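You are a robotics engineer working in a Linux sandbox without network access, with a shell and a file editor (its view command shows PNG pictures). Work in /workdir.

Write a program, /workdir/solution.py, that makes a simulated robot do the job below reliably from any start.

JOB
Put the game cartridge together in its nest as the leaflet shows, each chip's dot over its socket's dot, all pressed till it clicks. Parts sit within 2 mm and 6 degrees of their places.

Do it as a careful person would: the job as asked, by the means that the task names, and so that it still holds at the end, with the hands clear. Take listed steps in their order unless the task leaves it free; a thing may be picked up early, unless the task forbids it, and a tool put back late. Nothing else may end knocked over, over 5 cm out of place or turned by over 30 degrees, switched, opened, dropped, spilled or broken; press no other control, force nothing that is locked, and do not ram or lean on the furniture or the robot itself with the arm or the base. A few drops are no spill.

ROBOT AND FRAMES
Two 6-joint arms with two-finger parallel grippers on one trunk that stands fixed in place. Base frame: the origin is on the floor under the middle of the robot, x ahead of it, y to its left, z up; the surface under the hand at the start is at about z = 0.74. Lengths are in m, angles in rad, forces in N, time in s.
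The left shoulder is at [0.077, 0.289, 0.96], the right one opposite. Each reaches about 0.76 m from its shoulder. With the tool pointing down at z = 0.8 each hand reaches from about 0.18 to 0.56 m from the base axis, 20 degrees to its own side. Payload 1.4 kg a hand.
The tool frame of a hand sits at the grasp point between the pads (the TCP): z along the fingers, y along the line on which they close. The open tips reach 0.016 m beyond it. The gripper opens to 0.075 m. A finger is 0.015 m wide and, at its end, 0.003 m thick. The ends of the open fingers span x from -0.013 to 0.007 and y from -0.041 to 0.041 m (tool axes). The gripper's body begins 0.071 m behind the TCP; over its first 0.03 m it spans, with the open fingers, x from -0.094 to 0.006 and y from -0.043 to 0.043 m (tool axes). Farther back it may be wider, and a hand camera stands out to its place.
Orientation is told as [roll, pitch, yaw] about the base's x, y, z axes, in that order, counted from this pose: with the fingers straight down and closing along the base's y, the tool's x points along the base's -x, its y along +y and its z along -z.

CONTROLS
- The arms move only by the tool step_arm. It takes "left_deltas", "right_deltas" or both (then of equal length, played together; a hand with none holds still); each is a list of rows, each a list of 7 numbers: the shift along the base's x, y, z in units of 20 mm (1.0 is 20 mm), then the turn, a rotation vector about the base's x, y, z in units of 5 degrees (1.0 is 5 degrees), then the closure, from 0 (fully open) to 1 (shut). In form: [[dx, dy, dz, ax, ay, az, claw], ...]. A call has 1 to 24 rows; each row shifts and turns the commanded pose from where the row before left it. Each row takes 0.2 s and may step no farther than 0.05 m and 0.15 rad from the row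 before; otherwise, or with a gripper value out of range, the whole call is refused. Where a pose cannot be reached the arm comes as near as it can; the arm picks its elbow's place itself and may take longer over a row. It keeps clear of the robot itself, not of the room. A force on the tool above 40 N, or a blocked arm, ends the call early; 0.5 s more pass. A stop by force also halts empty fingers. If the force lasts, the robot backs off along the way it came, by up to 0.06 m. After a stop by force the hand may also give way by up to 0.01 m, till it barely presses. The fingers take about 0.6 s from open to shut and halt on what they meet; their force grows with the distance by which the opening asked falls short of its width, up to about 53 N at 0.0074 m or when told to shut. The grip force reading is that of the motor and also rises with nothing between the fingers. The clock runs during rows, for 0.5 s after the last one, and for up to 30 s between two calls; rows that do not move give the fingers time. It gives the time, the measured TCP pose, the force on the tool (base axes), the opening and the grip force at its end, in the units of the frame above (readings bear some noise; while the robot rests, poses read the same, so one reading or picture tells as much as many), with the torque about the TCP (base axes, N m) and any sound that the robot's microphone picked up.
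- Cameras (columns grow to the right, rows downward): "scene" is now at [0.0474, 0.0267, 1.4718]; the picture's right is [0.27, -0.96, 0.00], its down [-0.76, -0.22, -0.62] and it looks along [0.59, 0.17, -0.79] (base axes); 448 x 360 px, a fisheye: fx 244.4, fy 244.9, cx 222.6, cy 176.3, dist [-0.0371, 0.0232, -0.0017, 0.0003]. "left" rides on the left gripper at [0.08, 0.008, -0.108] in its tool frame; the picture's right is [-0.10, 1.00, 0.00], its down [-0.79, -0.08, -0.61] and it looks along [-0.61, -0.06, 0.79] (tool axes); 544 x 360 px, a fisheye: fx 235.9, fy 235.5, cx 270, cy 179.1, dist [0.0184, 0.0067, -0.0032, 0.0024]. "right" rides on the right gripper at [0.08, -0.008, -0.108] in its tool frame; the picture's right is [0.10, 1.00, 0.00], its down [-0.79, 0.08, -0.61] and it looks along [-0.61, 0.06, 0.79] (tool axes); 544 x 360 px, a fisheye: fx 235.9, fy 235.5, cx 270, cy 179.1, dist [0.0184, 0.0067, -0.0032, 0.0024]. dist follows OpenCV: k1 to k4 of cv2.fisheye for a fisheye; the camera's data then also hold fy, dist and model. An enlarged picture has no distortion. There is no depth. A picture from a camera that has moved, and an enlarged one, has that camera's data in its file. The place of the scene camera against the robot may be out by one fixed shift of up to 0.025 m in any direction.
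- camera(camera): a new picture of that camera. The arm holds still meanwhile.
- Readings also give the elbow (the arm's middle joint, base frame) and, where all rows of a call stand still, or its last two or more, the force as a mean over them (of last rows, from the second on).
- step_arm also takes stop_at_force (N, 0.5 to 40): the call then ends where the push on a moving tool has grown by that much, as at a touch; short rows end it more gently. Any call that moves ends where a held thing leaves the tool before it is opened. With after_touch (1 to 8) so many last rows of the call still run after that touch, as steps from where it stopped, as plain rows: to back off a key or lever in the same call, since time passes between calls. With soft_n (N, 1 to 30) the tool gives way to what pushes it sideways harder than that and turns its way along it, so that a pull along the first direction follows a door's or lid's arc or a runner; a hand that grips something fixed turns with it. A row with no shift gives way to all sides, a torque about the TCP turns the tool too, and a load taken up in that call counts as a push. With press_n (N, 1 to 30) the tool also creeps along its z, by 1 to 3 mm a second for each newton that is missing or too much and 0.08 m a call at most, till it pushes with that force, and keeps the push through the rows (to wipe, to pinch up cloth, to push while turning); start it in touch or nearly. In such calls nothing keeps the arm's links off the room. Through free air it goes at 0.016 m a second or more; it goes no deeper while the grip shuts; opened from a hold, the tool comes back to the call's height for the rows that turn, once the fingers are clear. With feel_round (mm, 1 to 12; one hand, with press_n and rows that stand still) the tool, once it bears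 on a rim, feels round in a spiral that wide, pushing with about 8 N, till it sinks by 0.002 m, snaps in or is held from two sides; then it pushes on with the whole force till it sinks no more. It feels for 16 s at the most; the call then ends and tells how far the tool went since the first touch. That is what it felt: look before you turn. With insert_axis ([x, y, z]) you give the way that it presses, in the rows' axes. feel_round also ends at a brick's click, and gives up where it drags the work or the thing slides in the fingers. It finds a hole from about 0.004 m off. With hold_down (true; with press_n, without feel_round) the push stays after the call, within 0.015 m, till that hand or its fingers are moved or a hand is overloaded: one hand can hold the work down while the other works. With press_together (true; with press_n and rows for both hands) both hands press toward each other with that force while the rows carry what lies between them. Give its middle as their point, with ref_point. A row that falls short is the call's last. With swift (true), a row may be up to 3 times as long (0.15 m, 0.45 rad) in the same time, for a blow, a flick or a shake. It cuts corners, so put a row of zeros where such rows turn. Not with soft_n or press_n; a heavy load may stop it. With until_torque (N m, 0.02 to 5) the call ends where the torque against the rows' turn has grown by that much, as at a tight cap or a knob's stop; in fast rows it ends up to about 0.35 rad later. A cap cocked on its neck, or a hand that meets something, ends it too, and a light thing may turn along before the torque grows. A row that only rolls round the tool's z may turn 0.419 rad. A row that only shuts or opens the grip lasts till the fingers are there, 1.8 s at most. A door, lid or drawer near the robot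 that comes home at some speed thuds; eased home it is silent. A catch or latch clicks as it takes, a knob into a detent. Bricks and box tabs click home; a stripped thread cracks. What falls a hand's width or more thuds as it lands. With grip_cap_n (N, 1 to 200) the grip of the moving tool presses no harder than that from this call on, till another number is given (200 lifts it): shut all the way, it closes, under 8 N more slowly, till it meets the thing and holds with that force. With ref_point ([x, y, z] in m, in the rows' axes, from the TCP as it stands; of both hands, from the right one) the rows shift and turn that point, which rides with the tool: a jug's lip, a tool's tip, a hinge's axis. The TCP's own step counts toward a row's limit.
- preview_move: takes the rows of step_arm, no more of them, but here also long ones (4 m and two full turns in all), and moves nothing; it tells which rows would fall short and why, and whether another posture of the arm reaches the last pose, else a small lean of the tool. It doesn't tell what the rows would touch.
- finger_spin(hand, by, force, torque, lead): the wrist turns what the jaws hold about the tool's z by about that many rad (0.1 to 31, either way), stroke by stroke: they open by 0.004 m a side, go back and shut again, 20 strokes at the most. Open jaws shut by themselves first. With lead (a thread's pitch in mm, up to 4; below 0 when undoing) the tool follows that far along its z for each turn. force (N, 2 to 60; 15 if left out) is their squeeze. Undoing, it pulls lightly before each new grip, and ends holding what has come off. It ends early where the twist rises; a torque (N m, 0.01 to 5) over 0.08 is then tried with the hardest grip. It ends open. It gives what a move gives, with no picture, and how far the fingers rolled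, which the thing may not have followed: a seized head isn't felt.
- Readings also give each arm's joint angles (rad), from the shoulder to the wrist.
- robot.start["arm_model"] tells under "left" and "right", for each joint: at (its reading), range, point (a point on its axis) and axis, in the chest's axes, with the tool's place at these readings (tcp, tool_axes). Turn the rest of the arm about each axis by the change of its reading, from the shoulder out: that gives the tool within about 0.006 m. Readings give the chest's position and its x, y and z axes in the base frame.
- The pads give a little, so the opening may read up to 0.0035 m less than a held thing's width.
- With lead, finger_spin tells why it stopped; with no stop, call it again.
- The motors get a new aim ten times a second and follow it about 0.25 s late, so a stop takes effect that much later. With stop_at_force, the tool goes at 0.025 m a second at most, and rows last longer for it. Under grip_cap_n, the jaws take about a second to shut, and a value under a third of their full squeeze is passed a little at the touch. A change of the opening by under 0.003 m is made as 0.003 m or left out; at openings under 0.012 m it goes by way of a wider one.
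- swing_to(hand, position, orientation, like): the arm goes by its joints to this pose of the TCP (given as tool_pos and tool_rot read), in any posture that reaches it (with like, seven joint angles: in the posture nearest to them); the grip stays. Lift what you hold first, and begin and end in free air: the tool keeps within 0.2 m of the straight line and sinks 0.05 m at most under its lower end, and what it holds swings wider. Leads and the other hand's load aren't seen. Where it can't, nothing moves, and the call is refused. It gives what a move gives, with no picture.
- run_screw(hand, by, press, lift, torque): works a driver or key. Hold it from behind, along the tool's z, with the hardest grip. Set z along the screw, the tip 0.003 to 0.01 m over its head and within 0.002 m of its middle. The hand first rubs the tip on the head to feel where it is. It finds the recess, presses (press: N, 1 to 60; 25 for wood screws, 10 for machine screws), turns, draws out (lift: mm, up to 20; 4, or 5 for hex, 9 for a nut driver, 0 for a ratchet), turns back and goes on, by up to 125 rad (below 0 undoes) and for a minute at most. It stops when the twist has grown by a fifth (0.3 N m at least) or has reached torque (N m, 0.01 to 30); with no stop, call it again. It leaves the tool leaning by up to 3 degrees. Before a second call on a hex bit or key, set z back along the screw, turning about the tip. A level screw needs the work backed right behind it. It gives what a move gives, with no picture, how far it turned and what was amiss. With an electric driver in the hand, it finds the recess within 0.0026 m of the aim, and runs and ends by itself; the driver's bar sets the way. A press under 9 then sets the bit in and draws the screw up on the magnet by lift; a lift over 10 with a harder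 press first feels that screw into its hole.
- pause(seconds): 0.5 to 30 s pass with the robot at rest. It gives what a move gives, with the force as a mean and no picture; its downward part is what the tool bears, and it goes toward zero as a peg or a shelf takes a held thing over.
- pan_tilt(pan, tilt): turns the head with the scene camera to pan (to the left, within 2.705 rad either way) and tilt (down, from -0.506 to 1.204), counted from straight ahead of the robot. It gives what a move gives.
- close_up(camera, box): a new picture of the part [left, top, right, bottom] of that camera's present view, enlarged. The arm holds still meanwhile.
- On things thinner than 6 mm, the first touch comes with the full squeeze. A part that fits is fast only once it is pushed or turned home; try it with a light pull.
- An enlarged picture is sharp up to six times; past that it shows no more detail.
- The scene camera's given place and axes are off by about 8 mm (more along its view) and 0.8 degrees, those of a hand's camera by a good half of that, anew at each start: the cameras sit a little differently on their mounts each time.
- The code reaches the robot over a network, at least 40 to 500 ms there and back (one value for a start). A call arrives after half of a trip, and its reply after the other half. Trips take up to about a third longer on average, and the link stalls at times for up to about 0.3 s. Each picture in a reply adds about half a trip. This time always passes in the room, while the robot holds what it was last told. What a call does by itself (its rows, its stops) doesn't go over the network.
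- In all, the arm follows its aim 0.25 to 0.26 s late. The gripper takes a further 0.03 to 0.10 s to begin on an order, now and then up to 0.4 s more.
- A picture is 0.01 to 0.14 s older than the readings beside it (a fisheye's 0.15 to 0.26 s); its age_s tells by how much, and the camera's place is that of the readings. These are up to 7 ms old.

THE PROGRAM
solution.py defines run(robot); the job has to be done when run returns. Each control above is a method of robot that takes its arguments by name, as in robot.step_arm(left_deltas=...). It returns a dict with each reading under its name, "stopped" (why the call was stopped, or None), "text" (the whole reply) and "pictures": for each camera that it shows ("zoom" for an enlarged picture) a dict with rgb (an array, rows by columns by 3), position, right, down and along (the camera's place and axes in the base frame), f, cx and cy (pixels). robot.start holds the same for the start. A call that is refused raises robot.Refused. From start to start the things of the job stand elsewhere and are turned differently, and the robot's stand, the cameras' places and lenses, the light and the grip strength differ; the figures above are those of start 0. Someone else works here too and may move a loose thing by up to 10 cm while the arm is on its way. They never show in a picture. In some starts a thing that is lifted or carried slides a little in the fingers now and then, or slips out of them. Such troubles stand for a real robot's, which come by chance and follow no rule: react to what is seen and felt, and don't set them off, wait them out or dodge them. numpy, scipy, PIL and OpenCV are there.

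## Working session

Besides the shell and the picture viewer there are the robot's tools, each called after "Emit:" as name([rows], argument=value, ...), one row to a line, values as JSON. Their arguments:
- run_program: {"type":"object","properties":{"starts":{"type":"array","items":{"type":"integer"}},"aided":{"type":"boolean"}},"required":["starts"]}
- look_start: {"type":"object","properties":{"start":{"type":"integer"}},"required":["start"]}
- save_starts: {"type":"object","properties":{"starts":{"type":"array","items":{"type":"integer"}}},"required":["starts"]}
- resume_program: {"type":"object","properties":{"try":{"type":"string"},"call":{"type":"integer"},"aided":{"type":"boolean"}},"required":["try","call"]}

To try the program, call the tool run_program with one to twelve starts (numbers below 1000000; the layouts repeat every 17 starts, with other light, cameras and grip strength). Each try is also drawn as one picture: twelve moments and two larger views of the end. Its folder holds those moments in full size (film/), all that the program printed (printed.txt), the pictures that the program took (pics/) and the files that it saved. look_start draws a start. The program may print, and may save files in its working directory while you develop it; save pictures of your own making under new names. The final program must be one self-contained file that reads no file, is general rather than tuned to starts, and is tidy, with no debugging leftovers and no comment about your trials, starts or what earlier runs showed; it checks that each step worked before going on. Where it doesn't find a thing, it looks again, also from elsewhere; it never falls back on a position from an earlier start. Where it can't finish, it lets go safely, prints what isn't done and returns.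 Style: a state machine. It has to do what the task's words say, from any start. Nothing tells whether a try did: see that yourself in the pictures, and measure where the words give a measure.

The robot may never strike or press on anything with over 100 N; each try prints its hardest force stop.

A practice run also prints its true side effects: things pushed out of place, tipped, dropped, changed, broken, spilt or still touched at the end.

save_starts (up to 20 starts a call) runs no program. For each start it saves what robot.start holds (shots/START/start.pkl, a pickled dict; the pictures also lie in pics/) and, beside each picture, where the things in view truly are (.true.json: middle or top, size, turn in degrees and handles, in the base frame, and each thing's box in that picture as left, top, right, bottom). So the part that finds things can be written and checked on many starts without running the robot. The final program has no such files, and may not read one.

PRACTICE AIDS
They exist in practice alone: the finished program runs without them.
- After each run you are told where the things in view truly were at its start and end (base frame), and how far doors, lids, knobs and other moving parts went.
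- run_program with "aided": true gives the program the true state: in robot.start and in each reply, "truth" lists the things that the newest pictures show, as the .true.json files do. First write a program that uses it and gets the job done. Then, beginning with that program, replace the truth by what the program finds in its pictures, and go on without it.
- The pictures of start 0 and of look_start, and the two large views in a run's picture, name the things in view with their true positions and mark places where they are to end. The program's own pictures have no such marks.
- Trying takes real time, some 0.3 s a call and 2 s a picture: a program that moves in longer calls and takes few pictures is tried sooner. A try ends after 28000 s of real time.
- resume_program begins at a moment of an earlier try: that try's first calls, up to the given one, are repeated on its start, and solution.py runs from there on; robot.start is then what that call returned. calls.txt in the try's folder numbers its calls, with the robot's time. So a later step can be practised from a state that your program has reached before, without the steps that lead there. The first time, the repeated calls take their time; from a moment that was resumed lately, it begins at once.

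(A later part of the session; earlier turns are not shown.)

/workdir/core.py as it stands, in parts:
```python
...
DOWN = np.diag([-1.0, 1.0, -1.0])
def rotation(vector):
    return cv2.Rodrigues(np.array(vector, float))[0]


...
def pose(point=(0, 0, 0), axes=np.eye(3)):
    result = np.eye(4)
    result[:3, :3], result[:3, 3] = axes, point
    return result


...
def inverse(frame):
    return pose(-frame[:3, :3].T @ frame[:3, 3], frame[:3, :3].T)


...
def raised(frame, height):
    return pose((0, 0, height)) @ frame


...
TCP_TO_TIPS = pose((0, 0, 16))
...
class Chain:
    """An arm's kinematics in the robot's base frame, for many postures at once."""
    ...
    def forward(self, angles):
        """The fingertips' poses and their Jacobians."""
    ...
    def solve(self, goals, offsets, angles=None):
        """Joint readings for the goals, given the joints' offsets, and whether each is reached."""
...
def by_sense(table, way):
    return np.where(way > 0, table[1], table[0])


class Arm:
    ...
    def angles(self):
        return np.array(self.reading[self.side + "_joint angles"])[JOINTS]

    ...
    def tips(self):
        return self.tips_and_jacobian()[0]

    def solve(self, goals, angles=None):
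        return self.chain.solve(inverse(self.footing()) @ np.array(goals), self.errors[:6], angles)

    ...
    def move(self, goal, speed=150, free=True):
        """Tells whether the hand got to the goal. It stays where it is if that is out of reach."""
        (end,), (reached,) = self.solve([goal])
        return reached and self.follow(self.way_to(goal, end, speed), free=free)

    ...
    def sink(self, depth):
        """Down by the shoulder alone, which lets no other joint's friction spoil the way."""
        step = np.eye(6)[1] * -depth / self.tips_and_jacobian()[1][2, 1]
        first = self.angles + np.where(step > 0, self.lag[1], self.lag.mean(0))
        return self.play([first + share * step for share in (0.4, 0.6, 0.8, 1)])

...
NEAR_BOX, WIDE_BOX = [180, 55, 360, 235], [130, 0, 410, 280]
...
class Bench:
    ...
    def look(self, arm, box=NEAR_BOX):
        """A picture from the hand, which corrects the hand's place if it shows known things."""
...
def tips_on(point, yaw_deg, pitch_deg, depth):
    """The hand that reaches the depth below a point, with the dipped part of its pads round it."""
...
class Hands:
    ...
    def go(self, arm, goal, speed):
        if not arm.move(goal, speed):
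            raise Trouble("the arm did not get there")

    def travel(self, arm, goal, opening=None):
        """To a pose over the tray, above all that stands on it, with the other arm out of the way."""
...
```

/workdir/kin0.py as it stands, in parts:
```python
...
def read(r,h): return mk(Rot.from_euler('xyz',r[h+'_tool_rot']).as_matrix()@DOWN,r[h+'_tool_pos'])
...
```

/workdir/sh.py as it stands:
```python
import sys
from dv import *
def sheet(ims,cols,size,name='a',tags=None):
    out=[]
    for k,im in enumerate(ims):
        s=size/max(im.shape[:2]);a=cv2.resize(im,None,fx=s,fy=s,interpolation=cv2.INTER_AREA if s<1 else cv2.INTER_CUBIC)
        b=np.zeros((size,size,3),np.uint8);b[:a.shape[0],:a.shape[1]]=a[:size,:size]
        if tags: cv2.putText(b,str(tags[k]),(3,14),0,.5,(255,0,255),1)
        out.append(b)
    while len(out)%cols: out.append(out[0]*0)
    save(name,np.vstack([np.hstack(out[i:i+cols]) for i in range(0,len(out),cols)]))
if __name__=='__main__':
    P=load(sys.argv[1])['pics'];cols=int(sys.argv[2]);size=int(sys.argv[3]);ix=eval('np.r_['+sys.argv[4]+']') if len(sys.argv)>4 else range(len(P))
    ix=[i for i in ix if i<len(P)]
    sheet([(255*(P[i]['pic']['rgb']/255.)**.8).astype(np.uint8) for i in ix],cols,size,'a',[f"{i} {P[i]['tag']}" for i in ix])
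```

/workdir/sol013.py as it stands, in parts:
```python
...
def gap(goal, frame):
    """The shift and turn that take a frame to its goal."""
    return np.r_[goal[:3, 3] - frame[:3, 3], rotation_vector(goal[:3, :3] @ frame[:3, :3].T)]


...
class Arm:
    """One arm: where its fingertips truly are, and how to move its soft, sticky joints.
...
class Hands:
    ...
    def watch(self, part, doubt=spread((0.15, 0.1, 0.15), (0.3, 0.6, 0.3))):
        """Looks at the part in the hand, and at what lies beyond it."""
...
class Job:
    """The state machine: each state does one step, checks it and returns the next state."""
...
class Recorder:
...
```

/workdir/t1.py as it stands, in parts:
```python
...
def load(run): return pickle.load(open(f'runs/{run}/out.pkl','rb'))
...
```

View /workdir/v/a.png

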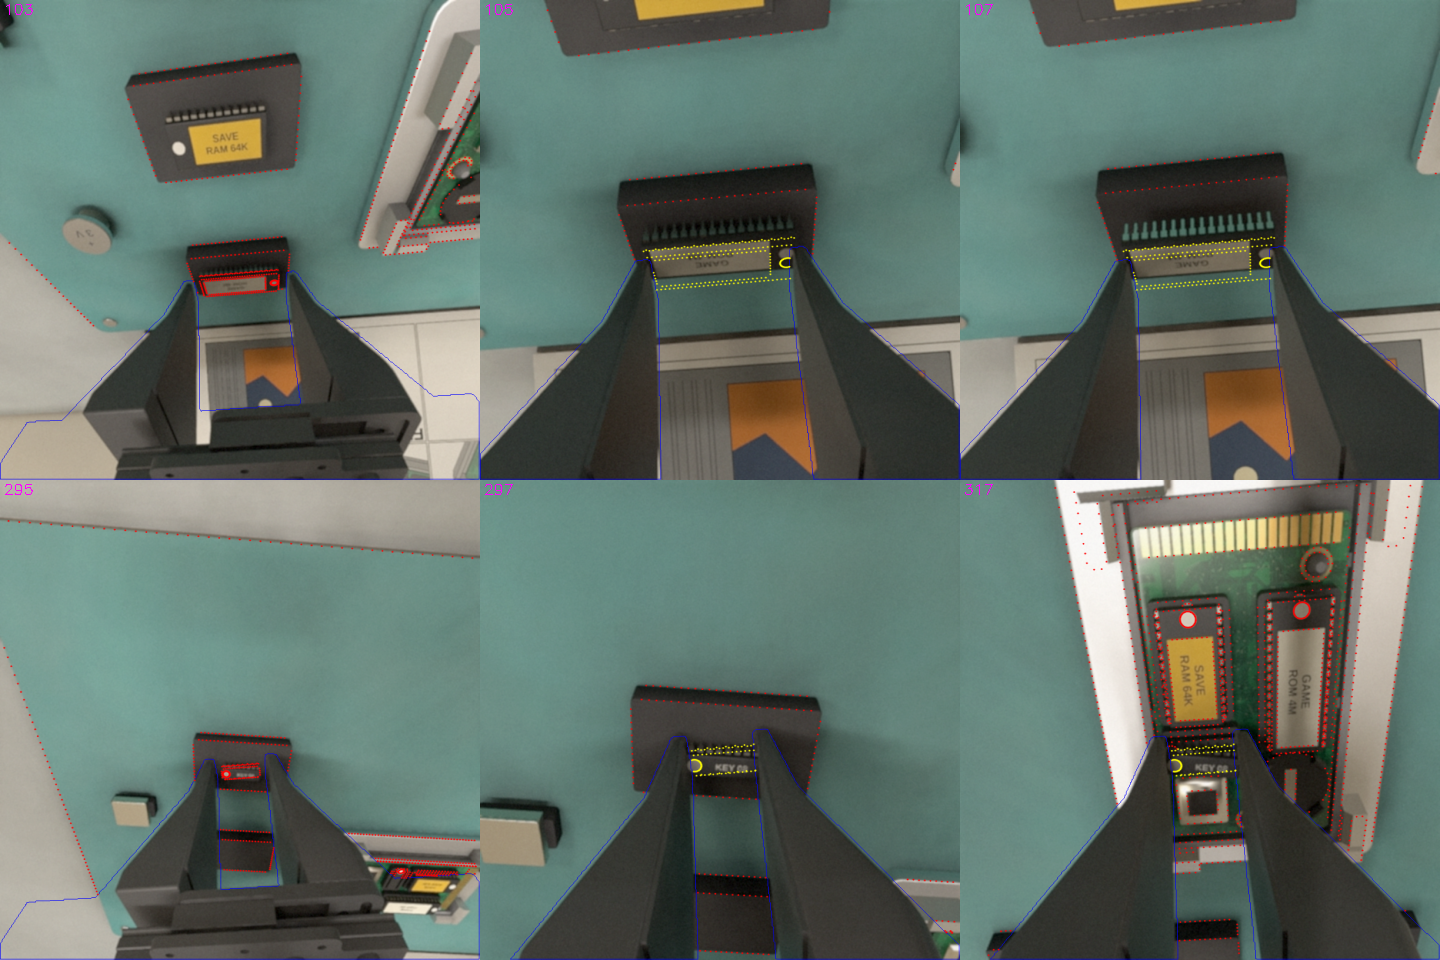

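```bash
cd /workdir && cat > an8.py <<'E'
import pickle,numpy as np,sys,core as S
np.set_printoptions(precision=1,suppress=True,linewidth=200)
rec=pickle.load(open('runs/013_start8/rec.pkl','rb'));L=rec['log']
ch=S.Chain(rec['start'],'left')
print('parked right arm');
for n in range(90,100): r=L[n-1][2];print(n,L[n-1][0][:4],r['right_joint angles'],r['right_tool_pos'],r['right_tool_rot'])
print('left')
for n in list(range(92,107)):
    r=L[n-1][2];q=np.array(r['left_joint angles'])[S.JOINTS];f=ch.forward(q)[0]@S.inverse(S.TCP_TO_TIPS)
    p=np.array(r['left_tool_pos'])*1000
    print(n,L[n-1][0][:4],r['left_joint angles'],p,r['left_tool_rot'],f[:3,3]-p,[round(x*1000,2) for x in r['pictures']['zoom']['position']] if r.get('pictures',{}).get('zoom') else '')
print(L[102][2]['pictures']['zoom'])
E
python3 an8.py
```

```text
parked right arm
90 step [-0.387, -0.003, 0.0, 1.939, 1.127, 1.527, -0.295] [0.2859, -0.3983, 0.9492] [0.019, -0.087, -0.093]Traceback (most recent call last):
  File "/workdir/an8.py", line 6, in <module>
    for n in range(90,100): r=L[n-1][2];print(n,L[n-1][0][:4],r['right_joint angles'],r['right_tool_pos'],r['right_tool_rot'])
                                                              ~^^^^^^^^^^^^^^^^^^^^^^
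KeyError: 'right_joint angles'
```

```bash
cd /workdir && cat > an8.py <<'E'
import pickle,numpy as np,sys,core as S
np.set_printoptions(precision=1,suppress=True,linewidth=200)
rec=pickle.load(open('runs/013_start8/rec.pkl','rb'));L=rec['log']
ch=S.Chain(rec['start'],'left')
print('parked right arm');
for n in range(90,104,2): r=L[n-1][2];print(n,L[n-1][0][:4],r['right_joint angles'],r['right_tool_pos'],r['right_tool_rot'])
print('left')
for n in list(range(92,107)):
    r=L[n-1][2]
    if 'left_joint angles' not in r: z=r['pictures']['zoom'];print(n,'   cam',z['position'],z['along'],z.get('age_s'));continue
    q=np.array(r['left_joint angles'])[S.JOINTS];f=ch.forward(q)[0]@S.inverse(S.TCP_TO_TIPS)
    p=np.array(r['left_tool_pos'])*1000
    print(n,r['left_joint angles'],p,r['left_tool_rot'],f[:3,3]-p,r['left_elbow'])
print(L[102][2])
E
python3 an8.py
```

```text
parked right arm
90 step [-0.387, -0.003, 0.0, 1.939, 1.127, 1.527, -0.295] [0.2859, -0.3983, 0.9492] [0.019, -0.087, -0.093]
92 step [-0.389, -0.003, 0.0, 1.939, 1.127, 1.527, -0.295] [0.2859, -0.3983, 0.9492] [0.019, -0.087, -0.093]
94 step [-0.389, -0.003, 0.0, 1.939, 1.127, 1.527, -0.297] [0.2859, -0.3983, 0.9492] [0.019, -0.087, -0.093]
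96 step [-0.389, -0.003, 0.0, 1.939, 1.127, 1.527, -0.297] [0.2859, -0.3983, 0.9493] [0.019, -0.087, -0.093]
98 step [-0.389, -0.003, 0.0, 1.939, 1.127, 1.527, -0.297] [0.2859, -0.3983, 0.9493] [0.019, -0.087, -0.093]
100 step [-0.389, -0.003, 0.0, 1.939, 1.127, 1.527, -0.297] [0.2859, -0.3983, 0.9493] [0.019, -0.087, -0.093]
102 step [-0.389, -0.003, 0.0, 1.939, 1.127, 1.527, -0.297] [0.2857, -0.3985, 0.9493] [0.019, -0.087, -0.093]
left
92 [0.632, 1.152, 0.0, 0.826, 0.853, 1.768, 0.621] [507.8 -19.4 784.2] [-0.028, -0.367, 0.025] [ 0.1  0.9 -0.2] [0.271, 0.1461, 1.067]
93    cam [ 0.4 -0.   0.9] [ 0.9 -0.1 -0.5] 0.211
94 [0.634, 1.15, 0.0, 0.826, 0.853, 1.77, 0.628] [507.7 -19.8 784.5] [-0.031, -0.367, 0.033] [0.  0.1 0.6] [0.2699, 0.1449, 1.0681]
95    cam [ 0.4 -0.   0.9] [ 0.9 -0.1 -0.5] 0.22
96 [0.635, 1.152, 0.0, 0.826, 0.853, 1.77, 0.632] [507.6 -20.6 784.7] [-0.031, -0.367, 0.033] [-0.5  0.5 -0.7] [0.2699, 0.1449, 1.0681]
97    cam [ 0.4 -0.   0.9] [ 0.9 -0.1 -0.5] 0.239
98 [0.635, 1.152, 0.0, 0.833, 0.846, 1.77, 0.632] [506.6 -20.4 782.8] [-0.03, -0.367, 0.033] [ 0.3  0.5 -0.5] [0.2699, 0.145, 1.067]
99    cam [ 0.4 -0.   0.9] [ 0.9 -0.1 -0.5] 0.234
100 [0.618, 1.15, 0.0, 0.834, 0.845, 1.724, 0.604] [508.4 -17.5 782.2] [-0.058, -0.342, 0.019] [-0.4 -0.   0.7] [0.2731, 0.149, 1.068]
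101    cam [ 0.4 -0.   0.9] [ 0.8 -0.1 -0.5] 0.229
102 [0.63, 1.15, 0.0, 0.834, 0.845, 1.749, 0.614] [506.4 -20.6 782.9] [-0.042, -0.355, 0.02] [0.2 0.7 0.1] [0.2711, 0.146, 1.0679]
103    cam [ 0.4 -0.   0.9] [ 0.8 -0.1 -0.5] 0.224
104 [0.632, 1.15, 0.0, 0.826, 0.848, 1.751, 0.614] [507.7 -21.2 784.6] [-0.044, -0.36, 0.019] [-0.3 -0.3  0.6] [0.2711, 0.146, 1.0679]
105    cam [ 0.4 -0.   0.9] [ 0.8 -0.1 -0.5] 0.241
106 [0.63, 1.14, 0.0, 0.813, 0.88, 1.751, 0.613] [506.3 -19.7 793.3] [-0.038, -0.354, 0.017] [-0.1  0.6 -0.4] [0.2699, 0.147, 1.0699]
{'stopped': None, 'text': '1.36 times; it has an f, cx and cy of its own', '1.36 times; it has an f, cx and cy of its own': '', 'pictures': {'zoom': {'position': array([ 0.4, -0. ,  0.9]), 'right': array([ 0.1,  1. , -0. ]), 'down': array([ 0.5, -0. ,  0.9]), 'along': array([ 0.8, -0.1, -0.5]), 'f': 319.7, 'cx': 271.8, 'cy': 363.4, 'age_s': 0.224}}}
```

```bash
cd /workdir && cat > exph.py <<'E'

import glob
class Handover(BaseException): pass
class Switch:
    def __init__(s,robot,run,n):
        s.live,s.n,s.k=robot,n,0;s.rec=pickle.load(open(f'/workdir/runs/{run}/rec.pkl','rb'));s.start=s.rec['start'];s.Refused=robot.Refused;s.on=False
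        s.F=sorted(glob.glob(f'/workdir/runs/{run}/pics/*_zoom.png'),key=lambda f:int(f.split('/')[-1].split('_')[0]))
    def __getattr__(s,m):
        def call(**kw):
            if s.on: return getattr(s.live,m)(**kw)
            if s.k>=s.n: raise Handover
            mm,_,r=s.rec['log'][s.k];s.k+=1;assert mm==m,(s.k,m,mm)
            r=dict(r);r['pictures']={c:{**p,'rgb':cv2.imread(s.F.pop(0))[...,::-1].copy()} for c,p in r['pictures'].items()}
            return r
        return call
def handover(robot,run,n):
    sw=Switch(robot,run,n);rec=Recorder(sw);job=Job(rec);aims=[]
    send=Arm.send
    def guarded(self,rows,**k):
        send(self,rows,**k)
    play=Arm.play
    def play2(self,*a,**k):
        keep=self.aim.copy(),self.closure
        try: return play(self,*a,**k)
        except Handover: self.aim=keep[0];raise
    Arm.play=play2
    try: job.run()
    except Handover: pass
    sw.on=True;open('log.txt','w').write('')
    return job
E
cat > fr.py <<'E'
def run(robot):
    job=handover(robot,RUN,CALL);part=job.part;arm=part.hand;seat=job.place
    def show(t):
        job.hands.watch(part);print(t,gap(part.pose,seat)*U,arm.reading[arm.side+'_wrist_force'],arm.snaps)
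    show('before')
    arm.send([[0,0,0,0,0,0,1]]*2,press_n=6,feel_round=3,insert_axis=[0,0,-1])
    print([l for l in arm.reading['text'].splitlines() if not l.startswith(('left_','right_','chest','head'))])
    show('after')
E
mk(){ (cat sol013.py exph.py; echo "RUN,CALL='$1',$2"; cat $3) > solution.py; }; mk 013_start8 71 fr.py; echo 'mk(){ (cat ${4:-sol013.py} exph.py; echo "RUN,CALL='"'"'$1'"'"',$2"; cat $3) > solution.py; }' > mk.sh
```

```text
(no output)
```

Emit:
resume_program(try="013_start8", call=71)

```text
start 8: the program ran to its end; ended at 96 s after 3 calls; force stops 0; side effects: cart back is still touched; cart board is still touched; picture: runs/015_start8/film.png
truly, at the start (base frame, m): cartridge board middle [0.495, 0.25, 0.763], turned 90.0 degrees; game chip middle [0.51, -0.015, 0.762], turned -90.0 degrees; save chip middle [0.44, -0.015, 0.762], turned 90.0 degrees; lock chip middle [0.37, -0.015, 0.762], turned 0.0 degrees; coin cell middle [0.475, -0.08, 0.759], turned -90.0 degrees; tin shield middle [0.405, -0.08, 0.759], turned -90.0 degrees; cartridge front shell middle [0.394, 0.279, 0.754], turned -153.0 degrees; teal job tray middle [0.425, 0.11, 0.767], turned -90.0 degrees; cartridge back shell middle [0.46, 0.11, 0.76], turned -90.0 degrees; white parts box inner wall middle [0.372, -0.6, 0.741], turned to 0.0 degrees (shut 90.0, open 0.0); white parts box wall top middle [0.372, -0.625, 0.741], turned to -0.0 degrees (shut 90.0, open 0.0); white parts box right front ear middle [0.263, -0.649, 0.741], turned to -0.0 degrees (shut 90.0, open 0.0); white parts box front wall middle [0.372, -0.651, 0.741], turned to -0.0 degrees (shut 90.0, open 0.0); white parts box left front ear middle [0.481, -0.649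, 0.741], turned to -0.0 degrees (shut 90.0, open 0.0); leaflet middle [0.68, 0.11, 0.873], turned -90.0 degrees; white parts box right side middle [0.263, -0.75, 0.741], turned to 0.0 degrees (shut 90.0, open 0.0)
truly, at the end (base frame, m): cartridge board middle [0.459, 0.11, 0.765], turned -91.0 degrees; game chip middle [0.51, -0.015, 0.76], turned -90.0 degrees; save chip middle [0.44, -0.015, 0.76], turned 90.0 degrees; lock chip middle [0.37, -0.015, 0.76], turned 0.0 degrees; coin cell middle [0.475, -0.08, 0.757], turned -90.0 degrees; tin shield middle [0.405, -0.08, 0.757], turned -90.0 degrees; cartridge front shell middle [0.394, 0.279, 0.754], turned -153.0 degrees; cartridge back shell middle [0.46, 0.11, 0.759], turned -90.0 degrees; teal job tray middle [0.425, 0.11, 0.766], turned -90.0 degrees; leaflet middle [0.68, 0.11, 0.873], turned -90.0 degrees; white parts box inner wall middle [0.372, -0.6, 0.741], turned to 0.0 degrees (shut 90.0, open 0.0); white parts box wall top middle [0.372, -0.625, 0.741], turned to -0.0 degrees (shut 90.0, open 0.0); white parts box right front ear middle [0.263, -0.649, 0.741], turned to -0.0 degrees (shut 90.0, open 0.0); white parts box front wall middle [0.372, -0.651, 0.741], turned to -0.0 degrees (shut 90.0, open 0.0); white parts box left front ear middle [0.481, -0.649, 0.741], turned to -0.0 degrees (shut 90.0, open 0.0); white parts box right side middle [0.263, -0.75, 0.741], turned to 0.0 degrees (shut 90.0, open 0.0)
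truly, parts that move: white parts box inner wall turns from 90 (shut) to 0 (open) degrees: 0 at the start, 0 to 0 on the way, 0 at the end; white parts box wall top turns from 90 (shut) to 0 (open) degrees: -0 at the start, -0 to -0 on the way, -0 at the end; white parts box right front ear turns from 90 (shut) to 0 (open) degrees: -0 at the start, -0 to -0 on the way, -0 at the end; white parts box front wall turns from 90 (shut) to 0 (open) degrees: -0 at the start, -0 to -0 on the way, -0 at the end; white parts box left front ear turns from 90 (shut) to 0 (open) degrees: -0 at the start, -0 to -0 on the way, -0 at the end; white parts box right side turns from 90 (shut) to 0 (open) degrees: 0 at the start, 0 to 0 on the way, 0 at the end
before [-0.93  0.53  4.17 -0.44  0.73 -0.44] [-0.7, 0.7, 2.3] 0
['time_s: 96.1', "left joints allow a turn about the tool's z of: [1.047, -3.142]", 'the left tool went since the first touch: [-0.0002, -0.0002, -0.0003]']
after [-0.62  0.12  4.02 -0.57 -1.37 -0.68] [1.6, -1.9, 7.7] 0
```

```bash
cd /workdir && . ./mk.sh && mk 013_start8 682 fr.py; python3 replay.py 013_start8 530,531,533,546,572,598,614,682 4 480 2>&1 | tail -3; cp solution.py /tmp/s.py; cp sol013.py solution.py;  python3 replay.py 013_start8 529,531,533,546,572,598,614,682 4 480; cp /tmp/s.py solution.py
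```

```text
(no output)
```

Emit:
resume_program(try="013_start8", call=682)

```text
start 8: the program ran to its end; ended at 672 s after 3 calls; force stops 0; side effects: cart shield is still touched; picture: runs/016_start8/film.png
truly, at the start (base frame, m): cartridge board middle [0.495, 0.25, 0.763], turned 90.0 degrees; game chip middle [0.51, -0.015, 0.762], turned -90.0 degrees; save chip middle [0.44, -0.015, 0.762], turned 90.0 degrees; lock chip middle [0.37, -0.015, 0.762], turned 0.0 degrees; coin cell middle [0.475, -0.08, 0.759], turned -90.0 degrees; tin shield middle [0.405, -0.08, 0.759], turned -90.0 degrees; cartridge front shell middle [0.394, 0.279, 0.754], turned -153.0 degrees; teal job tray middle [0.425, 0.11, 0.767], turned -90.0 degrees; cartridge back shell middle [0.46, 0.11, 0.76], turned -90.0 degrees; white parts box inner wall middle [0.372, -0.6, 0.741], turned to 0.0 degrees (shut 90.0, open 0.0); white parts box wall top middle [0.372, -0.625, 0.741], turned to -0.0 degrees (shut 90.0, open 0.0); white parts box right front ear middle [0.263, -0.649, 0.741], turned to -0.0 degrees (shut 90.0, open 0.0); white parts box front wall middle [0.372, -0.651, 0.741], turned to -0.0 degrees (shut 90.0, open 0.0); white parts box left front ear middle [0.481, -0.649, 0.741], turned to -0.0 degrees (shut 90.0, open 0.0); leaflet middle [0.68, 0.11, 0.873], turned -90.0 degrees; white parts box right side middle [0.263, -0.75, 0.741], turned to 0.0 degrees (shut 90.0, open 0.0)
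truly, at the end (base frame, m): cartridge board middle [0.459, 0.11, 0.762], turned -90.0 degrees; game chip middle [0.473, 0.118, 0.765], turned -90.0 degrees; save chip middle [0.446, 0.123, 0.765], turned -90.0 degrees; lock chip middle [0.446, 0.098, 0.765], turned -91.0 degrees; coin cell middle [0.472, 0.082, 0.763], turned -142.0 degrees; tin shield middle [0.448, 0.076, 0.766], turned -90.0 degrees; cartridge front shell middle [0.394, 0.279, 0.754], turned -153.0 degrees; cartridge back shell middle [0.46, 0.11, 0.759], turned -90.0 degrees; teal job tray middle [0.425, 0.11, 0.767], turned -90.0 degrees; leaflet middle [0.68, 0.11, 0.873], turned -90.0 degrees; white parts box inner wall middle [0.372, -0.6, 0.741], turned to 0.0 degrees (shut 90.0, open 0.0); white parts box wall top middle [0.372, -0.625, 0.741], turned to -0.0 degrees (shut 90.0, open 0.0); white parts box right front ear middle [0.263, -0.649, 0.741], turned to -0.0 degrees (shut 90.0, open 0.0); white parts box front wall middle [0.372, -0.651, 0.741], turned to -0.0 degrees (shut 90.0, open 0.0); white parts box left front ear middle [0.481, -0.649, 0.741], turned to -0.0 degrees (shut 90.0, open 0.0); white parts box right side middle [0.263, -0.75, 0.741], turned to 0.0 degrees (shut 90.0, open 0.0)
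truly, parts that move: white parts box inner wall turns from 90 (shut) to 0 (open) degrees: 0 at the start, 0 to 0 on the way, 0 at the end; white parts box wall top turns from 90 (shut) to 0 (open) degrees: -0 at the start, -0 to -0 on the way, -0 at the end; white parts box right front ear turns from 90 (shut) to 0 (open) degrees: -0 at the start, -0 to -0 on the way, -0 at the end; white parts box front wall turns from 90 (shut) to 0 (open) degrees: -0 at the start, -0 to -0 on the way, -0 at the end; white parts box left front ear turns from 90 (shut) to 0 (open) degrees: -0 at the start, -0 to -0 on the way, -0 at the end; white parts box right side turns from 90 (shut) to 0 (open) degrees: 0 at the start, 0 to 0 on the way, 0 at the end
before [ 2.07 -3.36  3.86 -1.46 -0.25  0.09] [-0.3, 0.6, 4.8] 3
['time_s: 671.9', "left joints allow a turn about the tool's z of: [1.047, -3.142]", 'the left tool went since the first touch: [-0.0001, -0.0003, -0.0016]']
after [ 2.2  -4.17  2.65 -0.47 -1.07  0.04] [-4.2, 2.9, 5.3] 3
```

View /workdir/v/a.png

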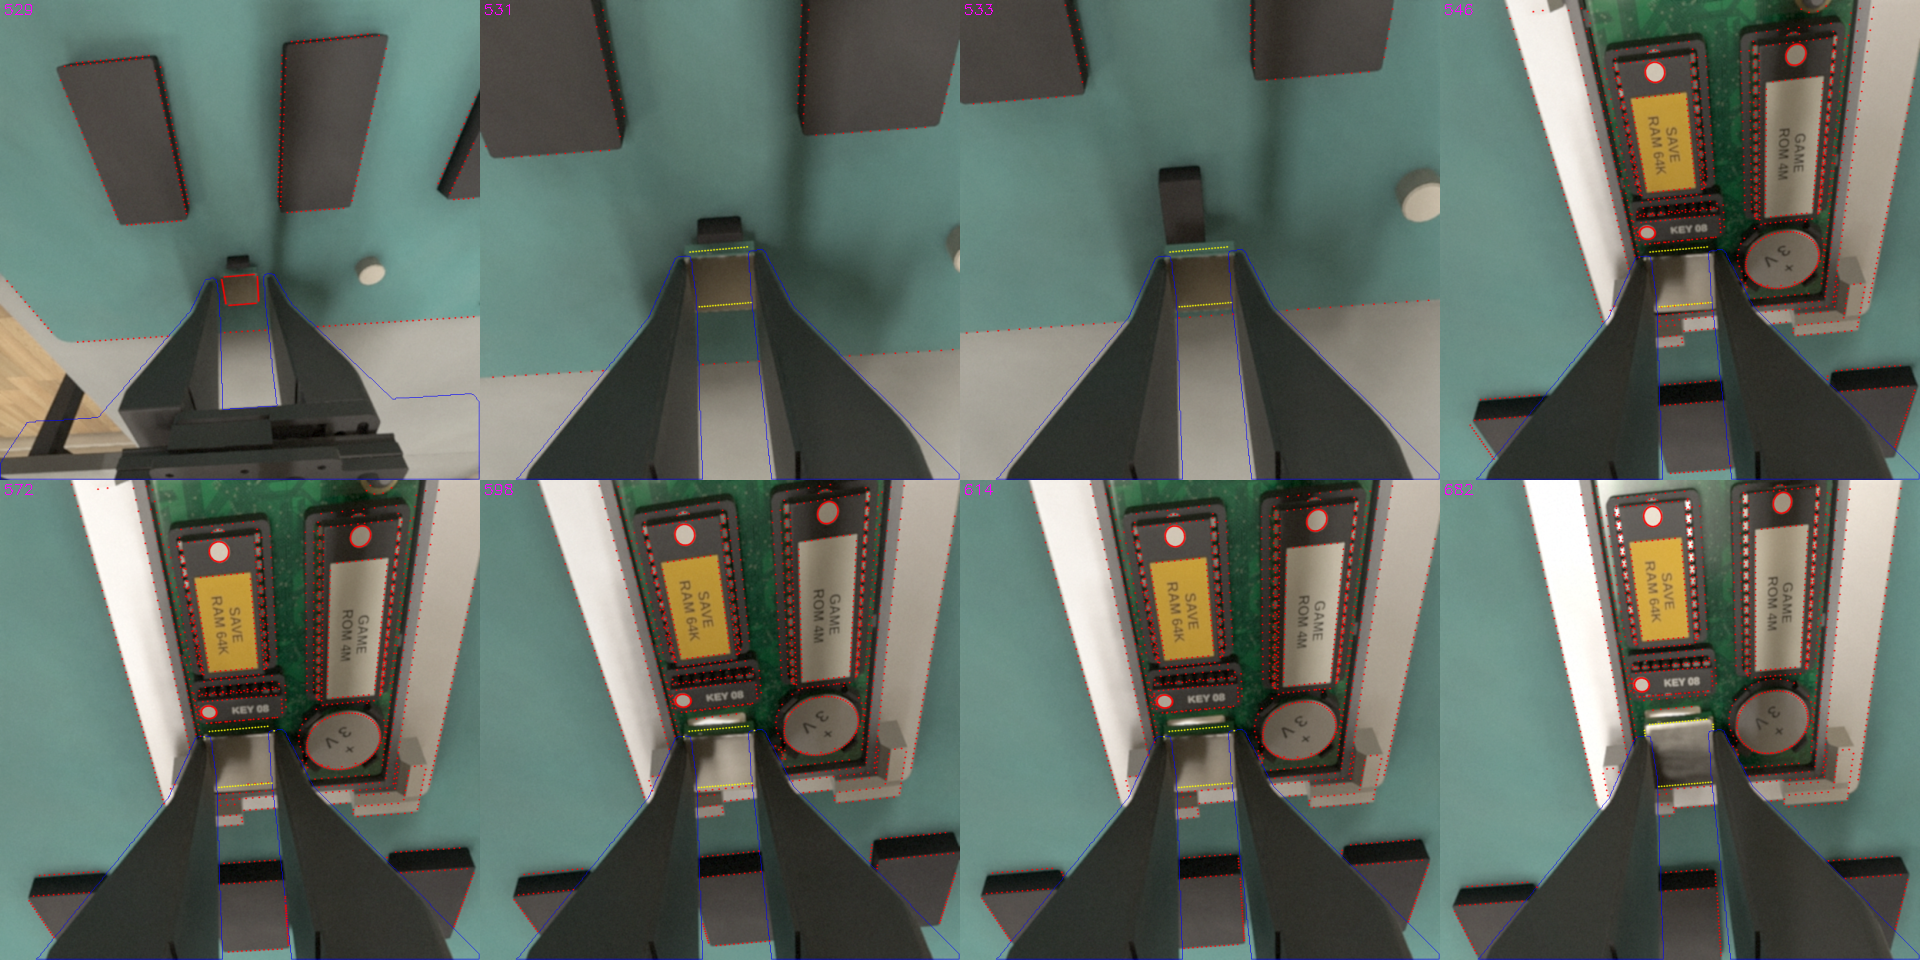

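```bash
cd /workdir && cat > an9.py <<'E'
import pickle,numpy as np,sys,re,glob
np.set_printoptions(precision=1,suppress=True,linewidth=200)
f=lambda a,p=0:' '.join(f'%4.{p}f'%x for x in a)
for run in sys.argv[1:]:
    L=pickle.load(open(f'runs/{run}/rec.pkl','rb'))['log'];log=open(f'runs/{run}/log.txt').read().splitlines()
    name=None
    for l in log:
        m=re.match(r'\[(\d+) \d+s\] (.*)',l)
        if not m: continue
        if m[2].startswith('STATE pick'): name=m[2][11:15]
        if m[2].startswith('route'): t=m[2].split();rt=f'{float(t[2]):4.0f} p{float(t[4]):3.0f}'
        if m[2].startswith('closed'):
            n=int(m[1]);k,r=L[n-1][1:];side='left' if 'left_deltas' in k else 'right'
            p=[x for x in L[:n-1] if x[0]=='step_arm'][-1][2]
            d=lambda key:np.array(r[side+key])-np.array(p[side+key])
            print(run[-2:],n,name,rt,'dq',f(d('_joint angles')[[0,1,3,4,5,6]]*1000),'dp',f(d('_tool_pos')*1000,1),'Fz',p[side+'_wrist_force'][2],r[side+'_wrist_force'][2],'w',r[side+'_gripper_width'],'t',round(r['time_s']-p['time_s'],1))
E
python3 an9.py 013_start{1,2,5,8,9}
```

```text
t1 29 boar   51 p -0 dq    0    0    0    0    0    3 dp  0.3  0.0  0.0 Fz -1.5 -0.7 w 0.05 t 1.5
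t1 71 game   40 p -0 dq    0    0   -2   -3    0    0 dp  0.7 -0.8  0.0 Fz -0.3 -0.3 w 0.0396 t 1.5
t1 122 save   16 p-10 dq    0    0    0    0    3    1 dp  0.5  0.7  0.1 Fz 0.4 0.4 w 0.0151 t 1.9
t1 176 lock   20 p -0 dq    0    0    2   -2    0    0 dp -0.1 -0.3 -0.1 Fz 1.6 1.5 w 0.0194 t 1.5
t1 225 coin   20 p -0 dq    0    0   -1    1    3    0 dp -0.3  0.2 -0.2 Fz 0.0 -0.7 w 0.0187 t 1.5
t1 278 tin    18 p -0 dq    1    0    1    0    0    0 dp -0.3 -0.2  0.1 Fz -0.3 0.2 w 0.0173 t 1.7
t1 321 fron   58 p -0 dq    0    2    0    0    0   -2 dp -0.1  0.4 -0.3 Fz 1.2 2.8 w 0.0572 t 1.5
t2 31 boar   51 p -0 dq    0    0    0    1   -6   -4 dp -0.5 -0.6  0.2 Fz -1.4 0.9 w 0.0499 t 1.9
t2 86 game   40 p 15 dq    0   -2    4   -2    2    5 dp -0.3  0.1 -0.1 Fz -0.7 -0.9 w 0.0396 t 1.7
t2 180 save   16 p 10 dq   -1    0    2    0    0    0 dp  0.2 -0.4 -0.1 Fz 0.8 0.9 w 0.0151 t 2.2
t2 239 lock   20 p 10 dq    0    1   -4    2    0    0 dp  0.4 -0.2  0.2 Fz -0.4 0.2 w 0.0193 t 1.8
t2 302 coin   20 p -0 dq    2    0   -2   -5    0   -2 dp  1.3  0.3  0.1 Fz 0.2 0.1 w 0.0184 t 1.9
t2 353 tin    18 p  5 dq    3   -1    2    0    6    0 dp  0.0  0.2  0.2 Fz -0.3 0.7 w 0.0173 t 1.9
t2 406 fron   58 p -0 dq    0    2    0    4    0    5 dp -0.6  0.0  0.1 Fz -1.1 -0.5 w 0.0574 t 2.0
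t5 35 boar   51 p -0 dq    0    2    0    2    0    0 dp -0.2 -0.1  0.0 Fz 0.1 -0.3 w 0.0499 t 2.1
t5 77 boar   51 p 20 dq   -1   -2    3   -2  -10   -4 dp -0.9 -0.9  0.2 Fz 1.9 1.8 w 0.0499 t 2.2
t5 134 game   40 p 30 dq    2    0    0    0    0    0 dp -0.1  0.6  0.1 Fz -1.1 0.3 w 0.0397 t 2.2
t5 237 save   16 p -0 dq    0   -1    2    0    0    0 dp -0.2  0.0  0.1 Fz -0.4 -0.2 w 0.0151 t 2.2
t5 283 save   16 p 15 dq    0    0    0    0    0    0 dp -0.1 -0.1  0.0 Fz -1.3 0.0 w 0.0128 t 3.1
t5 332 lock   20 p 25 dq    0   -2    4   -4    0    4 dp  0.1  0.0 -0.5 Fz -0.4 1.2 w 0.0194 t 2.2
t5 382 coin   20 p 25 dq    0   -3   -2   10   -7   -1 dp -1.6  1.0  1.5 Fz -0.6 0.1 w 0.0 t 2.5
t8 37 boar   51 p -0 dq    2    0    0   -5    5    7 dp  1.5  0.1 -0.2 Fz -0.4 0.2 w 0.0502 t 1.8
t8 104 game   40 p 20 dq    2    0   -8    3    2    0 dp  1.3 -0.6  1.7 Fz 0.0 1.0 w 0.0395 t 1.7
t8 221 save   16 p -0 dq    0    0  -10    5    0    0 dp  1.2 -0.8  2.5 Fz -1.2 -0.6 w 0.0152 t 1.7
t8 296 lock   20 p -0 dq    0    0    0   -2    0    3 dp  0.2 -0.5  0.1 Fz -0.7 -0.4 w 0.0198 t 1.9
t8 404 lock   20 p -0 dq    0   -2    2   -5    3    0 dp  1.3  0.1 -0.1 Fz 2.2 0.5 w 0.0194 t 1.8
t8 460 coin   20 p 20 dq   -2    0    0    0   -9   -1 dp  0.1  0.3  0.2 Fz -0.6 -0.8 w 0.0182 t 1.8
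t8 530 tin    18 p 10 dq    0    0    7   -7    0    3 dp -0.4  0.7 -1.9 Fz 0.2 0.9 w 0.0175 t 1.8
t8 643 tin    18 p -0 dq   -2   -2    3    5    7   -2 dp -1.1  2.6 -0.1 Fz 1.8 2.6 w 0.0171 t 1.8
t8 741 fron   58 p -5 dq    0    0   -2    0    0    0 dp  0.1  0.4  0.0 Fz 1.1 -0.5 w 0.0574 t 1.7
t9 32 boar   51 p -0 dq    0    0   -2    0    0   -3 dp -0.2 -0.1  0.1 Fz 0.6 -0.3 w 0.05 t 1.9
t9 89 game   40 p 25 dq    0    0    0    0    0    0 dp -0.2  0.1  0.2 Fz -0.7 0.1 w 0.0394 t 2.1
t9 299 game   16 p -0 dq    0   -3    7   -3    1    2 dp -0.2  0.3  0.0 Fz -0.3 0.7 w 0.0153 t 1.9
t9 375 save   30 p -0 dq    0   -2    0   -2   -1    0 dp  0.2  0.6  0.2 Fz 0.9 -0.6 w 0.0292 t 1.9
t9 455 save   16 p -0 dq    0    0    2    0    3    2 dp  0.0  0.1 -0.1 Fz -0.8 0.7 w 0.0156 t 1.8
t9 581 lock   20 p  5 dq    0    2    0    0    0    0 dp  0.0  0.0  0.0 Fz 0.1 -0.5 w 0.019 t 2.0
t9 627 coin   20 p 15 dq   -3   -5    0   11   23   -2 dp  0.7 -5.9  2.1 Fz 1.3 0.6 w 0.002 t 3.1
```

```bash
cd /workdir && cat > rp.py <<'E'
def fine(arm):
    r=arm.reading;a,b,c=r[arm.side+'_tool_rot']
    goal=pose(1000*np.array(r[arm.side+'_tool_pos']),rotation((0,0,c))@rotation((0,b,0))@rotation((a,0,0))@DOWN)@TCP_TO_TIPS
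    return arm.chain.solve(goal[None],0,arm.angles[None])[0][0]
def run(robot):
    job=handover(robot,RUN,CALL);part=job.part;arm=part.hand
    f=lambda a,p=1:' '.join(f'%6.{p}f'%x for x in a)
    arm.move(raised(arm.tips,12),speed=40)
    q0=fine(arm);print(f(q0*1000),f((q0-arm.angles)*1000))
    L=Arm.USUAL_LAG
    for name,sign,amp,nret in (('wrist',np.array([0,0,0,1,1,1]),np.array([0,0,0,45,40,40])/1000,1),('wrist slow',np.array([0,0,0,1,1,1]),np.array([0,0,0,45,40,40])/1000,3),('all',np.array([1,0,1,-1,1,1]),np.array([30,0,48,48,40,40])/1000,2)):
        print(name)
        A=q0+np.where(sign==0,L.mean(0),by_sense(L,sign));A[1]=q0[1]+L[1,1]
        for k,d in enumerate([0,0,0,0,2,2,4,-2,0]):
            a=A+np.abs(sign)*d/1000;up=np.array([0,-.07,0,0,0,0]);back=-sign*amp
            aims=[arm.aim+up,a+up+back,a+up+back]+[a+up+back*(1-(i+1)/nret) for i in range(nret)]+[a+up*.5,a+up*.25,a+up*.1,a]
            arm.play(aims)
            q=fine(arm);print(d,f((q-q0)*1000),'|',f(1000*np.array(arm.reading[arm.side+'_tool_pos'])))
E
. ./mk.sh; mk 013_start8 115 rp.py
```

```text
(no output)
```

Emit:
resume_program(try="013_start8", call=115)

```text
start 8: the program ran to its end; ended at 191 s after 28 calls; force stops 0; side effects: cart game is still touched; picture: runs/017_start8/film.png
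truly, at the start (base frame, m): cartridge board middle [0.495, 0.25, 0.763], turned 90.0 degrees; game chip middle [0.51, -0.015, 0.762], turned -90.0 degrees; save chip middle [0.44, -0.015, 0.762], turned 90.0 degrees; lock chip middle [0.37, -0.015, 0.762], turned 0.0 degrees; coin cell middle [0.475, -0.08, 0.759], turned -90.0 degrees; tin shield middle [0.405, -0.08, 0.759], turned -90.0 degrees; cartridge front shell middle [0.394, 0.279, 0.754], turned -153.0 degrees; teal job tray middle [0.425, 0.11, 0.767], turned -90.0 degrees; cartridge back shell middle [0.46, 0.11, 0.76], turned -90.0 degrees; white parts box inner wall middle [0.372, -0.6, 0.741], turned to 0.0 degrees (shut 90.0, open 0.0); white parts box wall top middle [0.372, -0.625, 0.741], turned to -0.0 degrees (shut 90.0, open 0.0); white parts box right front ear middle [0.263, -0.649, 0.741], turned to -0.0 degrees (shut 90.0, open 0.0); white parts box front wall middle [0.372, -0.651, 0.741], turned to -0.0 degrees (shut 90.0, open 0.0); white parts box left front ear middle [0.481, -0.649, 0.741], turned to -0.0 degrees (shut 90.0, open 0.0); leaflet middle [0.68, 0.11, 0.873], turned -90.0 degrees; white parts box right side middle [0.263, -0.75, 0.741], turned to 0.0 degrees (shut 90.0, open 0.0)
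truly, at the end (base frame, m): cartridge board middle [0.459, 0.11, 0.763], turned -90.0 degrees; game chip middle [0.48, 0.118, 0.784], turned -89.0 degrees; save chip middle [0.44, -0.015, 0.762], turned 90.0 degrees; lock chip middle [0.37, -0.015, 0.762], turned 0.0 degrees; coin cell middle [0.475, -0.08, 0.759], turned -90.0 degrees; tin shield middle [0.405, -0.08, 0.759], turned -90.0 degrees; cartridge front shell middle [0.394, 0.279, 0.754], turned -153.0 degrees; cartridge back shell middle [0.46, 0.11, 0.76], turned -90.0 degrees; teal job tray middle [0.425, 0.11, 0.767], turned -90.0 degrees; leaflet middle [0.68, 0.11, 0.873], turned -90.0 degrees; white parts box inner wall middle [0.372, -0.6, 0.741], turned to 0.0 degrees (shut 90.0, open 0.0); white parts box wall top middle [0.372, -0.625, 0.741], turned to -0.0 degrees (shut 90.0, open 0.0); white parts box right front ear middle [0.263, -0.649, 0.741], turned to -0.0 degrees (shut 90.0, open 0.0); white parts box front wall middle [0.372, -0.651, 0.741], turned to -0.0 degrees (shut 90.0, open 0.0); white parts box left front ear middle [0.481, -0.649, 0.741], turned to -0.0 degrees (shut 90.0, open 0.0); white parts box right side middle [0.263, -0.75, 0.741], turned to 0.0 degrees (shut 90.0, open 0.0)
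truly, parts that move: white parts box inner wall turns from 90 (shut) to 0 (open) degrees: 0 at the start, 0 to 0 on the way, 0 at the end; white parts box wall top turns from 90 (shut) to 0 (open) degrees: -0 at the start, -0 to -0 on the way, -0 at the end; white parts box right front ear turns from 90 (shut) to 0 (open) degrees: -0 at the start, -0 to -0 on the way, -0 at the end; white parts box front wall turns from 90 (shut) to 0 (open) degrees: -0 at the start, -0 to -0 on the way, -0 at the end; white parts box left front ear turns from 90 (shut) to 0 (open) degrees: -0 at the start, -0 to -0 on the way, -0 at the end; white parts box right side turns from 90 (shut) to 0 (open) degrees: 0 at the start, 0 to 0 on the way, 0 at the end
 427.9  701.7 1585.6  520.0 1708.7  432.8   -0.1    1.7   -1.4    0.0    1.7    1.8
wrist
0    1.3   -3.2   -3.5    7.7    2.2    1.3 |  476.4  115.0  807.0
0    1.2   -3.5   -4.7    2.3    1.7   -0.8 |  478.0  114.3  807.7
0    0.4   -1.3   -3.9    4.8    1.3   -5.3 |  477.0  115.3  806.4
0   -0.4    2.3   -6.4    4.0   -0.3   -6.0 |  477.5  115.2  805.5
2    0.3   -2.2   -8.2    3.6    4.6   -2.7 |  479.0  114.9  808.0
2    1.1   -5.3   -7.4    7.5    3.2    1.1 |  478.1  114.5  809.0
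4   -0.1    1.9   -5.9    8.9    5.8    1.6 |  476.7  116.2  805.4
-2   -0.7   -2.4   -7.3   -0.2   -2.4   -5.0 |  479.3  114.1  808.0
0    0.8   -4.6   -8.6    4.5    0.6   -1.5 |  478.9  113.9  809.1
wrist slow
0    0.8   -6.4   -7.1    7.5    1.3    0.8 |  478.1  114.3  809.4
0    0.2   -0.9   -7.0    6.5    4.0   -2.9 |  477.8  115.4  807.0
0    0.5   -0.8   -6.1    9.8    3.6   -1.0 |  476.7  115.6  806.6
0    0.8    1.0   -5.8    4.8    2.5    0.7 |  477.3  114.9  805.9
2    1.1    2.0   -8.3   14.1    7.2    3.2 |  476.2  116.0  805.8
2   -0.6    4.2   -6.5   10.6    5.9    0.7 |  476.3  116.7  804.5
4   -0.2    1.4  -16.0   17.2    8.0    3.9 |  478.4  115.8  808.0
-2    0.2    4.0  -15.1   13.6    2.9   -3.2 |  478.1  115.1  806.7
0    1.1    4.6  -15.5   12.5    5.8   -2.5 |  478.4  115.0  806.6
all
0    3.7   11.0  -23.0    9.8    2.3   -2.5 |  479.8  112.4  805.9
0    2.9    1.5  -19.0    6.1    4.0   -4.7 |  480.9  112.7  809.2
0    2.5    1.0  -20.6    7.2    1.9   -0.6 |  481.2  112.2  809.8
0    4.6    6.7  -24.1    5.1    2.0   -5.2 |  481.6  111.2  808.3
2    4.2    3.9  -14.3    3.5    3.9   -4.6 |  479.4  112.7  807.0
2    4.7    6.0  -18.8    7.0    4.3   -2.2 |  479.7  112.3  807.1
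4    7.2    4.1  -14.9   14.6    5.7   -0.2 |  476.7  112.6  806.6
-2    0.7   11.3  -29.3   10.2   -2.7   -8.0 |  481.9  112.3  807.4
0    1.4    8.7  -15.2    3.7    1.1   -1.0 |  479.3  113.5  805.1
```

```bash
cd /workdir && for r in 012_start{0,4,6} 013_start{1,2,3,5,7,9}; do echo $r; awk '/STATE locate coin/{f=1} /STATE locate tin/{f=0} f' runs/$r/log.txt | grep -E 'route|closed|landed|rest|bore|TROUBLE' | head -9 | sed -E 's/ [0-9]+s\]/]/; s/ +/ /g' | cut -c1-120; done
```

```text
012_start0
[242] route right 19.6 16.01 -0.0 True [ 12.89 -27.78 14.3 ] 60.05
[259] closed 18.1 [-2.11 -0.94 -1.1 -0.12 0.83 -0.68]
[277] landed [ 0.09 -0.15 3.16 0.64 -0.82 0.02]
[301] TROUBLE the hand does not line up
[301] route right 18.1 58.07 -1.46 True [ 12.89 -27.78 14.3 ] 90.05
[328] TROUBLE the hand does not line up
[328] route right 18.1 89.92 -1.23 True [ 12.89 -27.78 14.3 ] 90.05
[357] landed [ 0.52 0.22 2.09 0.91 -1.18 -3.29]
[360] rest 0.99 [ 0.06 -0.52 2.09 1.34 0.21 0. ] False
012_start4
[284] route right 19.6 14.12 -0.0 True [ 12.88 -28.27 14.3 ] 119.92
[293] closed 18.3 [-0.07 0.14 -0.48 0.3 -0.25 -0.17]
[316] landed [-0.76 -0.07 1.81 0.81 0.9 0.76]
[319] rest 0.83 [ 0.19 -0.23 1.41 1.24 0.95 -0. ] False
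[330] bore 22 [1.0, 0.8, 21.7]
[333] rest 0.86 [-0.05 -0.08 0.42 -0.32 -0.16 -0. ] True
012_start6
[277] route right 19.6 29.55 -0.0 True [ 13.45 -27.88 14.3 ] 120.13
[290] closed 18.8 [ 0.3 0.39 0.46 0.16 -0.24 0.76]
[310] landed [-0.4 -0.69 1.56 0.27 0.19 -0.03]
[313] rest 0.87 [-0.04 -0.55 1.48 0.82 0.85 -0. ] False
[324] bore 22 [0.2, -0.5, 21.5]
[327] rest 0.78 [-0.09 -0.1 -1.05 0.25 0.08 -0. ] True
013_start1
[214] route left 19.6 30.0 -0.0 True [ 12.86 -27.75 14.3 ] 59.93
[225] closed 18.7 [ 1.96 1.19 0.26 0.25 -0.51 0.9 ]
[238] landed [-0.37 0.37 2.56 -0.06 -0.09 -0.04] 1.26 3.29
[241] rest 0.99 [ 0.17 -0.71 1.45 1.65 -1.1 0. ] False
[250] bore 22 [-0.2, -0.4, 23.2]
[253] rest 0.78 [ 0. -0.05 0.35 -0.51 -0.23 -0. ] True
013_start2
[287] route right 19.6 -78.0 -0.0 True [ 12.95 -28.05 14.3 ] -60.07
[302] closed 18.4 [ 0.9 1.08 0.71 -1.15 -0.15 0.23]
[324] landed [-0.56 0.34 3.05 -1.05 -0.39 0.85] 1.25 2.31
[327] rest 0.84 [ 0.22 0.12 1.1 -1.09 -0.98 -0. ] False
[336] bore 22 [-0.5, 0.2, 22.4]
[339] rest 0.9 [ 0.08 0.03 0.19 -0.3 -0.41 -0. ] True
013_start3
[267] route right 19.6 0.95 -0.0 True [ 13.22 -27.79 14.3 ] 90.06
[284] closed 18.4 [-0.29 -0.21 -0.33 2.14 0.24 -0.16]
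[298] landed [-0.7 -0.45 2.41 -0.31 0.5 2.1 ] 1.41 3.41
[301] rest 0.92 [ 0.06 -0.35 0.74 2.02 0.68 -0. ] False
[311] bore 16 [-2.4, -0.8, 13.9]
[314] rest 0.87 [ 0.01 -0.02 -1.1 0.62 0.25 -0. ] True
013_start5
[371] route right 19.6 0.0 25.0 True [ 12.6 -27.95 14.3 ] 59.92
[382] closed 0.0 [-3.18 0.73 1.37 0.07 0.81 0.62]
[383] TROUBLE the fingers missed it
[387] route right 19.6 7.86 45.0 True [ 12.6 -27.95 14.3 ] 89.92
[387] TROUBLE the arm did not get there
[389] TROUBLE no arm can bring it to its seat
[391] route right 19.6 17.25 45.0 True [ 12.6 -27.95 14.3 ] 29.92
[393] TROUBLE the arm did not get there
[396] route right 19.6 11.78 45.0 True [ 12.6 -27.95 14.3 ] 29.92
013_start7
[227] route right 19.6 18.0 -0.0 True [ 13.03 -27.93 14.3 ] 60.02
[244] closed 18.4 [ 0.95 0.54 0.37 -0.06 0.64 -0.44]
[258] landed [-0.13 0.06 3.25 0.76 0.86 4.23] 3.01 5.54
[261] rest 0.84 [-0.09 -0.1 1.23 -1.26 -0.23 0. ] False
[270] bore 22 [0.6, 0.2, 20.8]
[273] rest 0.86 [-0.01 -0.03 0.01 -0.34 -0.31 -0. ] True
013_start9
[616] route right 19.6 6.0 15.0 True [ 12.87 -27.88 14.3 ] 90.23
[627] closed 2.0 [ 0.87 -5.68 2.17 -0.9 -0.38 -0.86]
[628] TROUBLE the fingers missed it
[631] TROUBLE it is not where it was expected
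[633] TROUBLE it is not where it was expected
[645] TROUBLE it is not where it was expected
[647] TROUBLE it is not where it was expected
[649] TROUBLE it is not where it was expected
[651] TROUBLE it is not where it was expected
```

```bash
cd /workdir && cat > rp.py <<'E'
def run(robot):
    job=handover(robot,RUN,CALL);H=job.hands;arm=H.active;b=job.bench
    for op in 0,19:
      for p in (-20,-10,0,10,20,30,40):
        goal=tips_on((-65,0,0),-20,p,0.3)
        try:
            H.travel(arm,raised(goal,15),op);b.look(arm,WIDE_BOX);H.go(arm,raised(goal,6),40);b.look(arm,WIDE_BOX)
            arm.sink(arm.tips[2,3]-goal[2,3]+6);v=b.look(arm,WIDE_BOX);v=b.look(arm,WIDE_BOX);t=arm.tips
            pitch=np.degrees(np.arcsin(t[2,0]));pitch=-pitch
            print(op,p,v.registered,'pitch %.1f roll %.1f z %.2f model %.2f'%(pitch,np.degrees(t[2,1]),t[2,3],tips_on((0,0,0),0,pitch,0.01)[2,3]),arm.reading[arm.side+'_wrist_force'])
        except Trouble as e: print(p,e)
E
. ./mk.sh; mk 013_start8 14 rp.py
```

```text
(no output)
```

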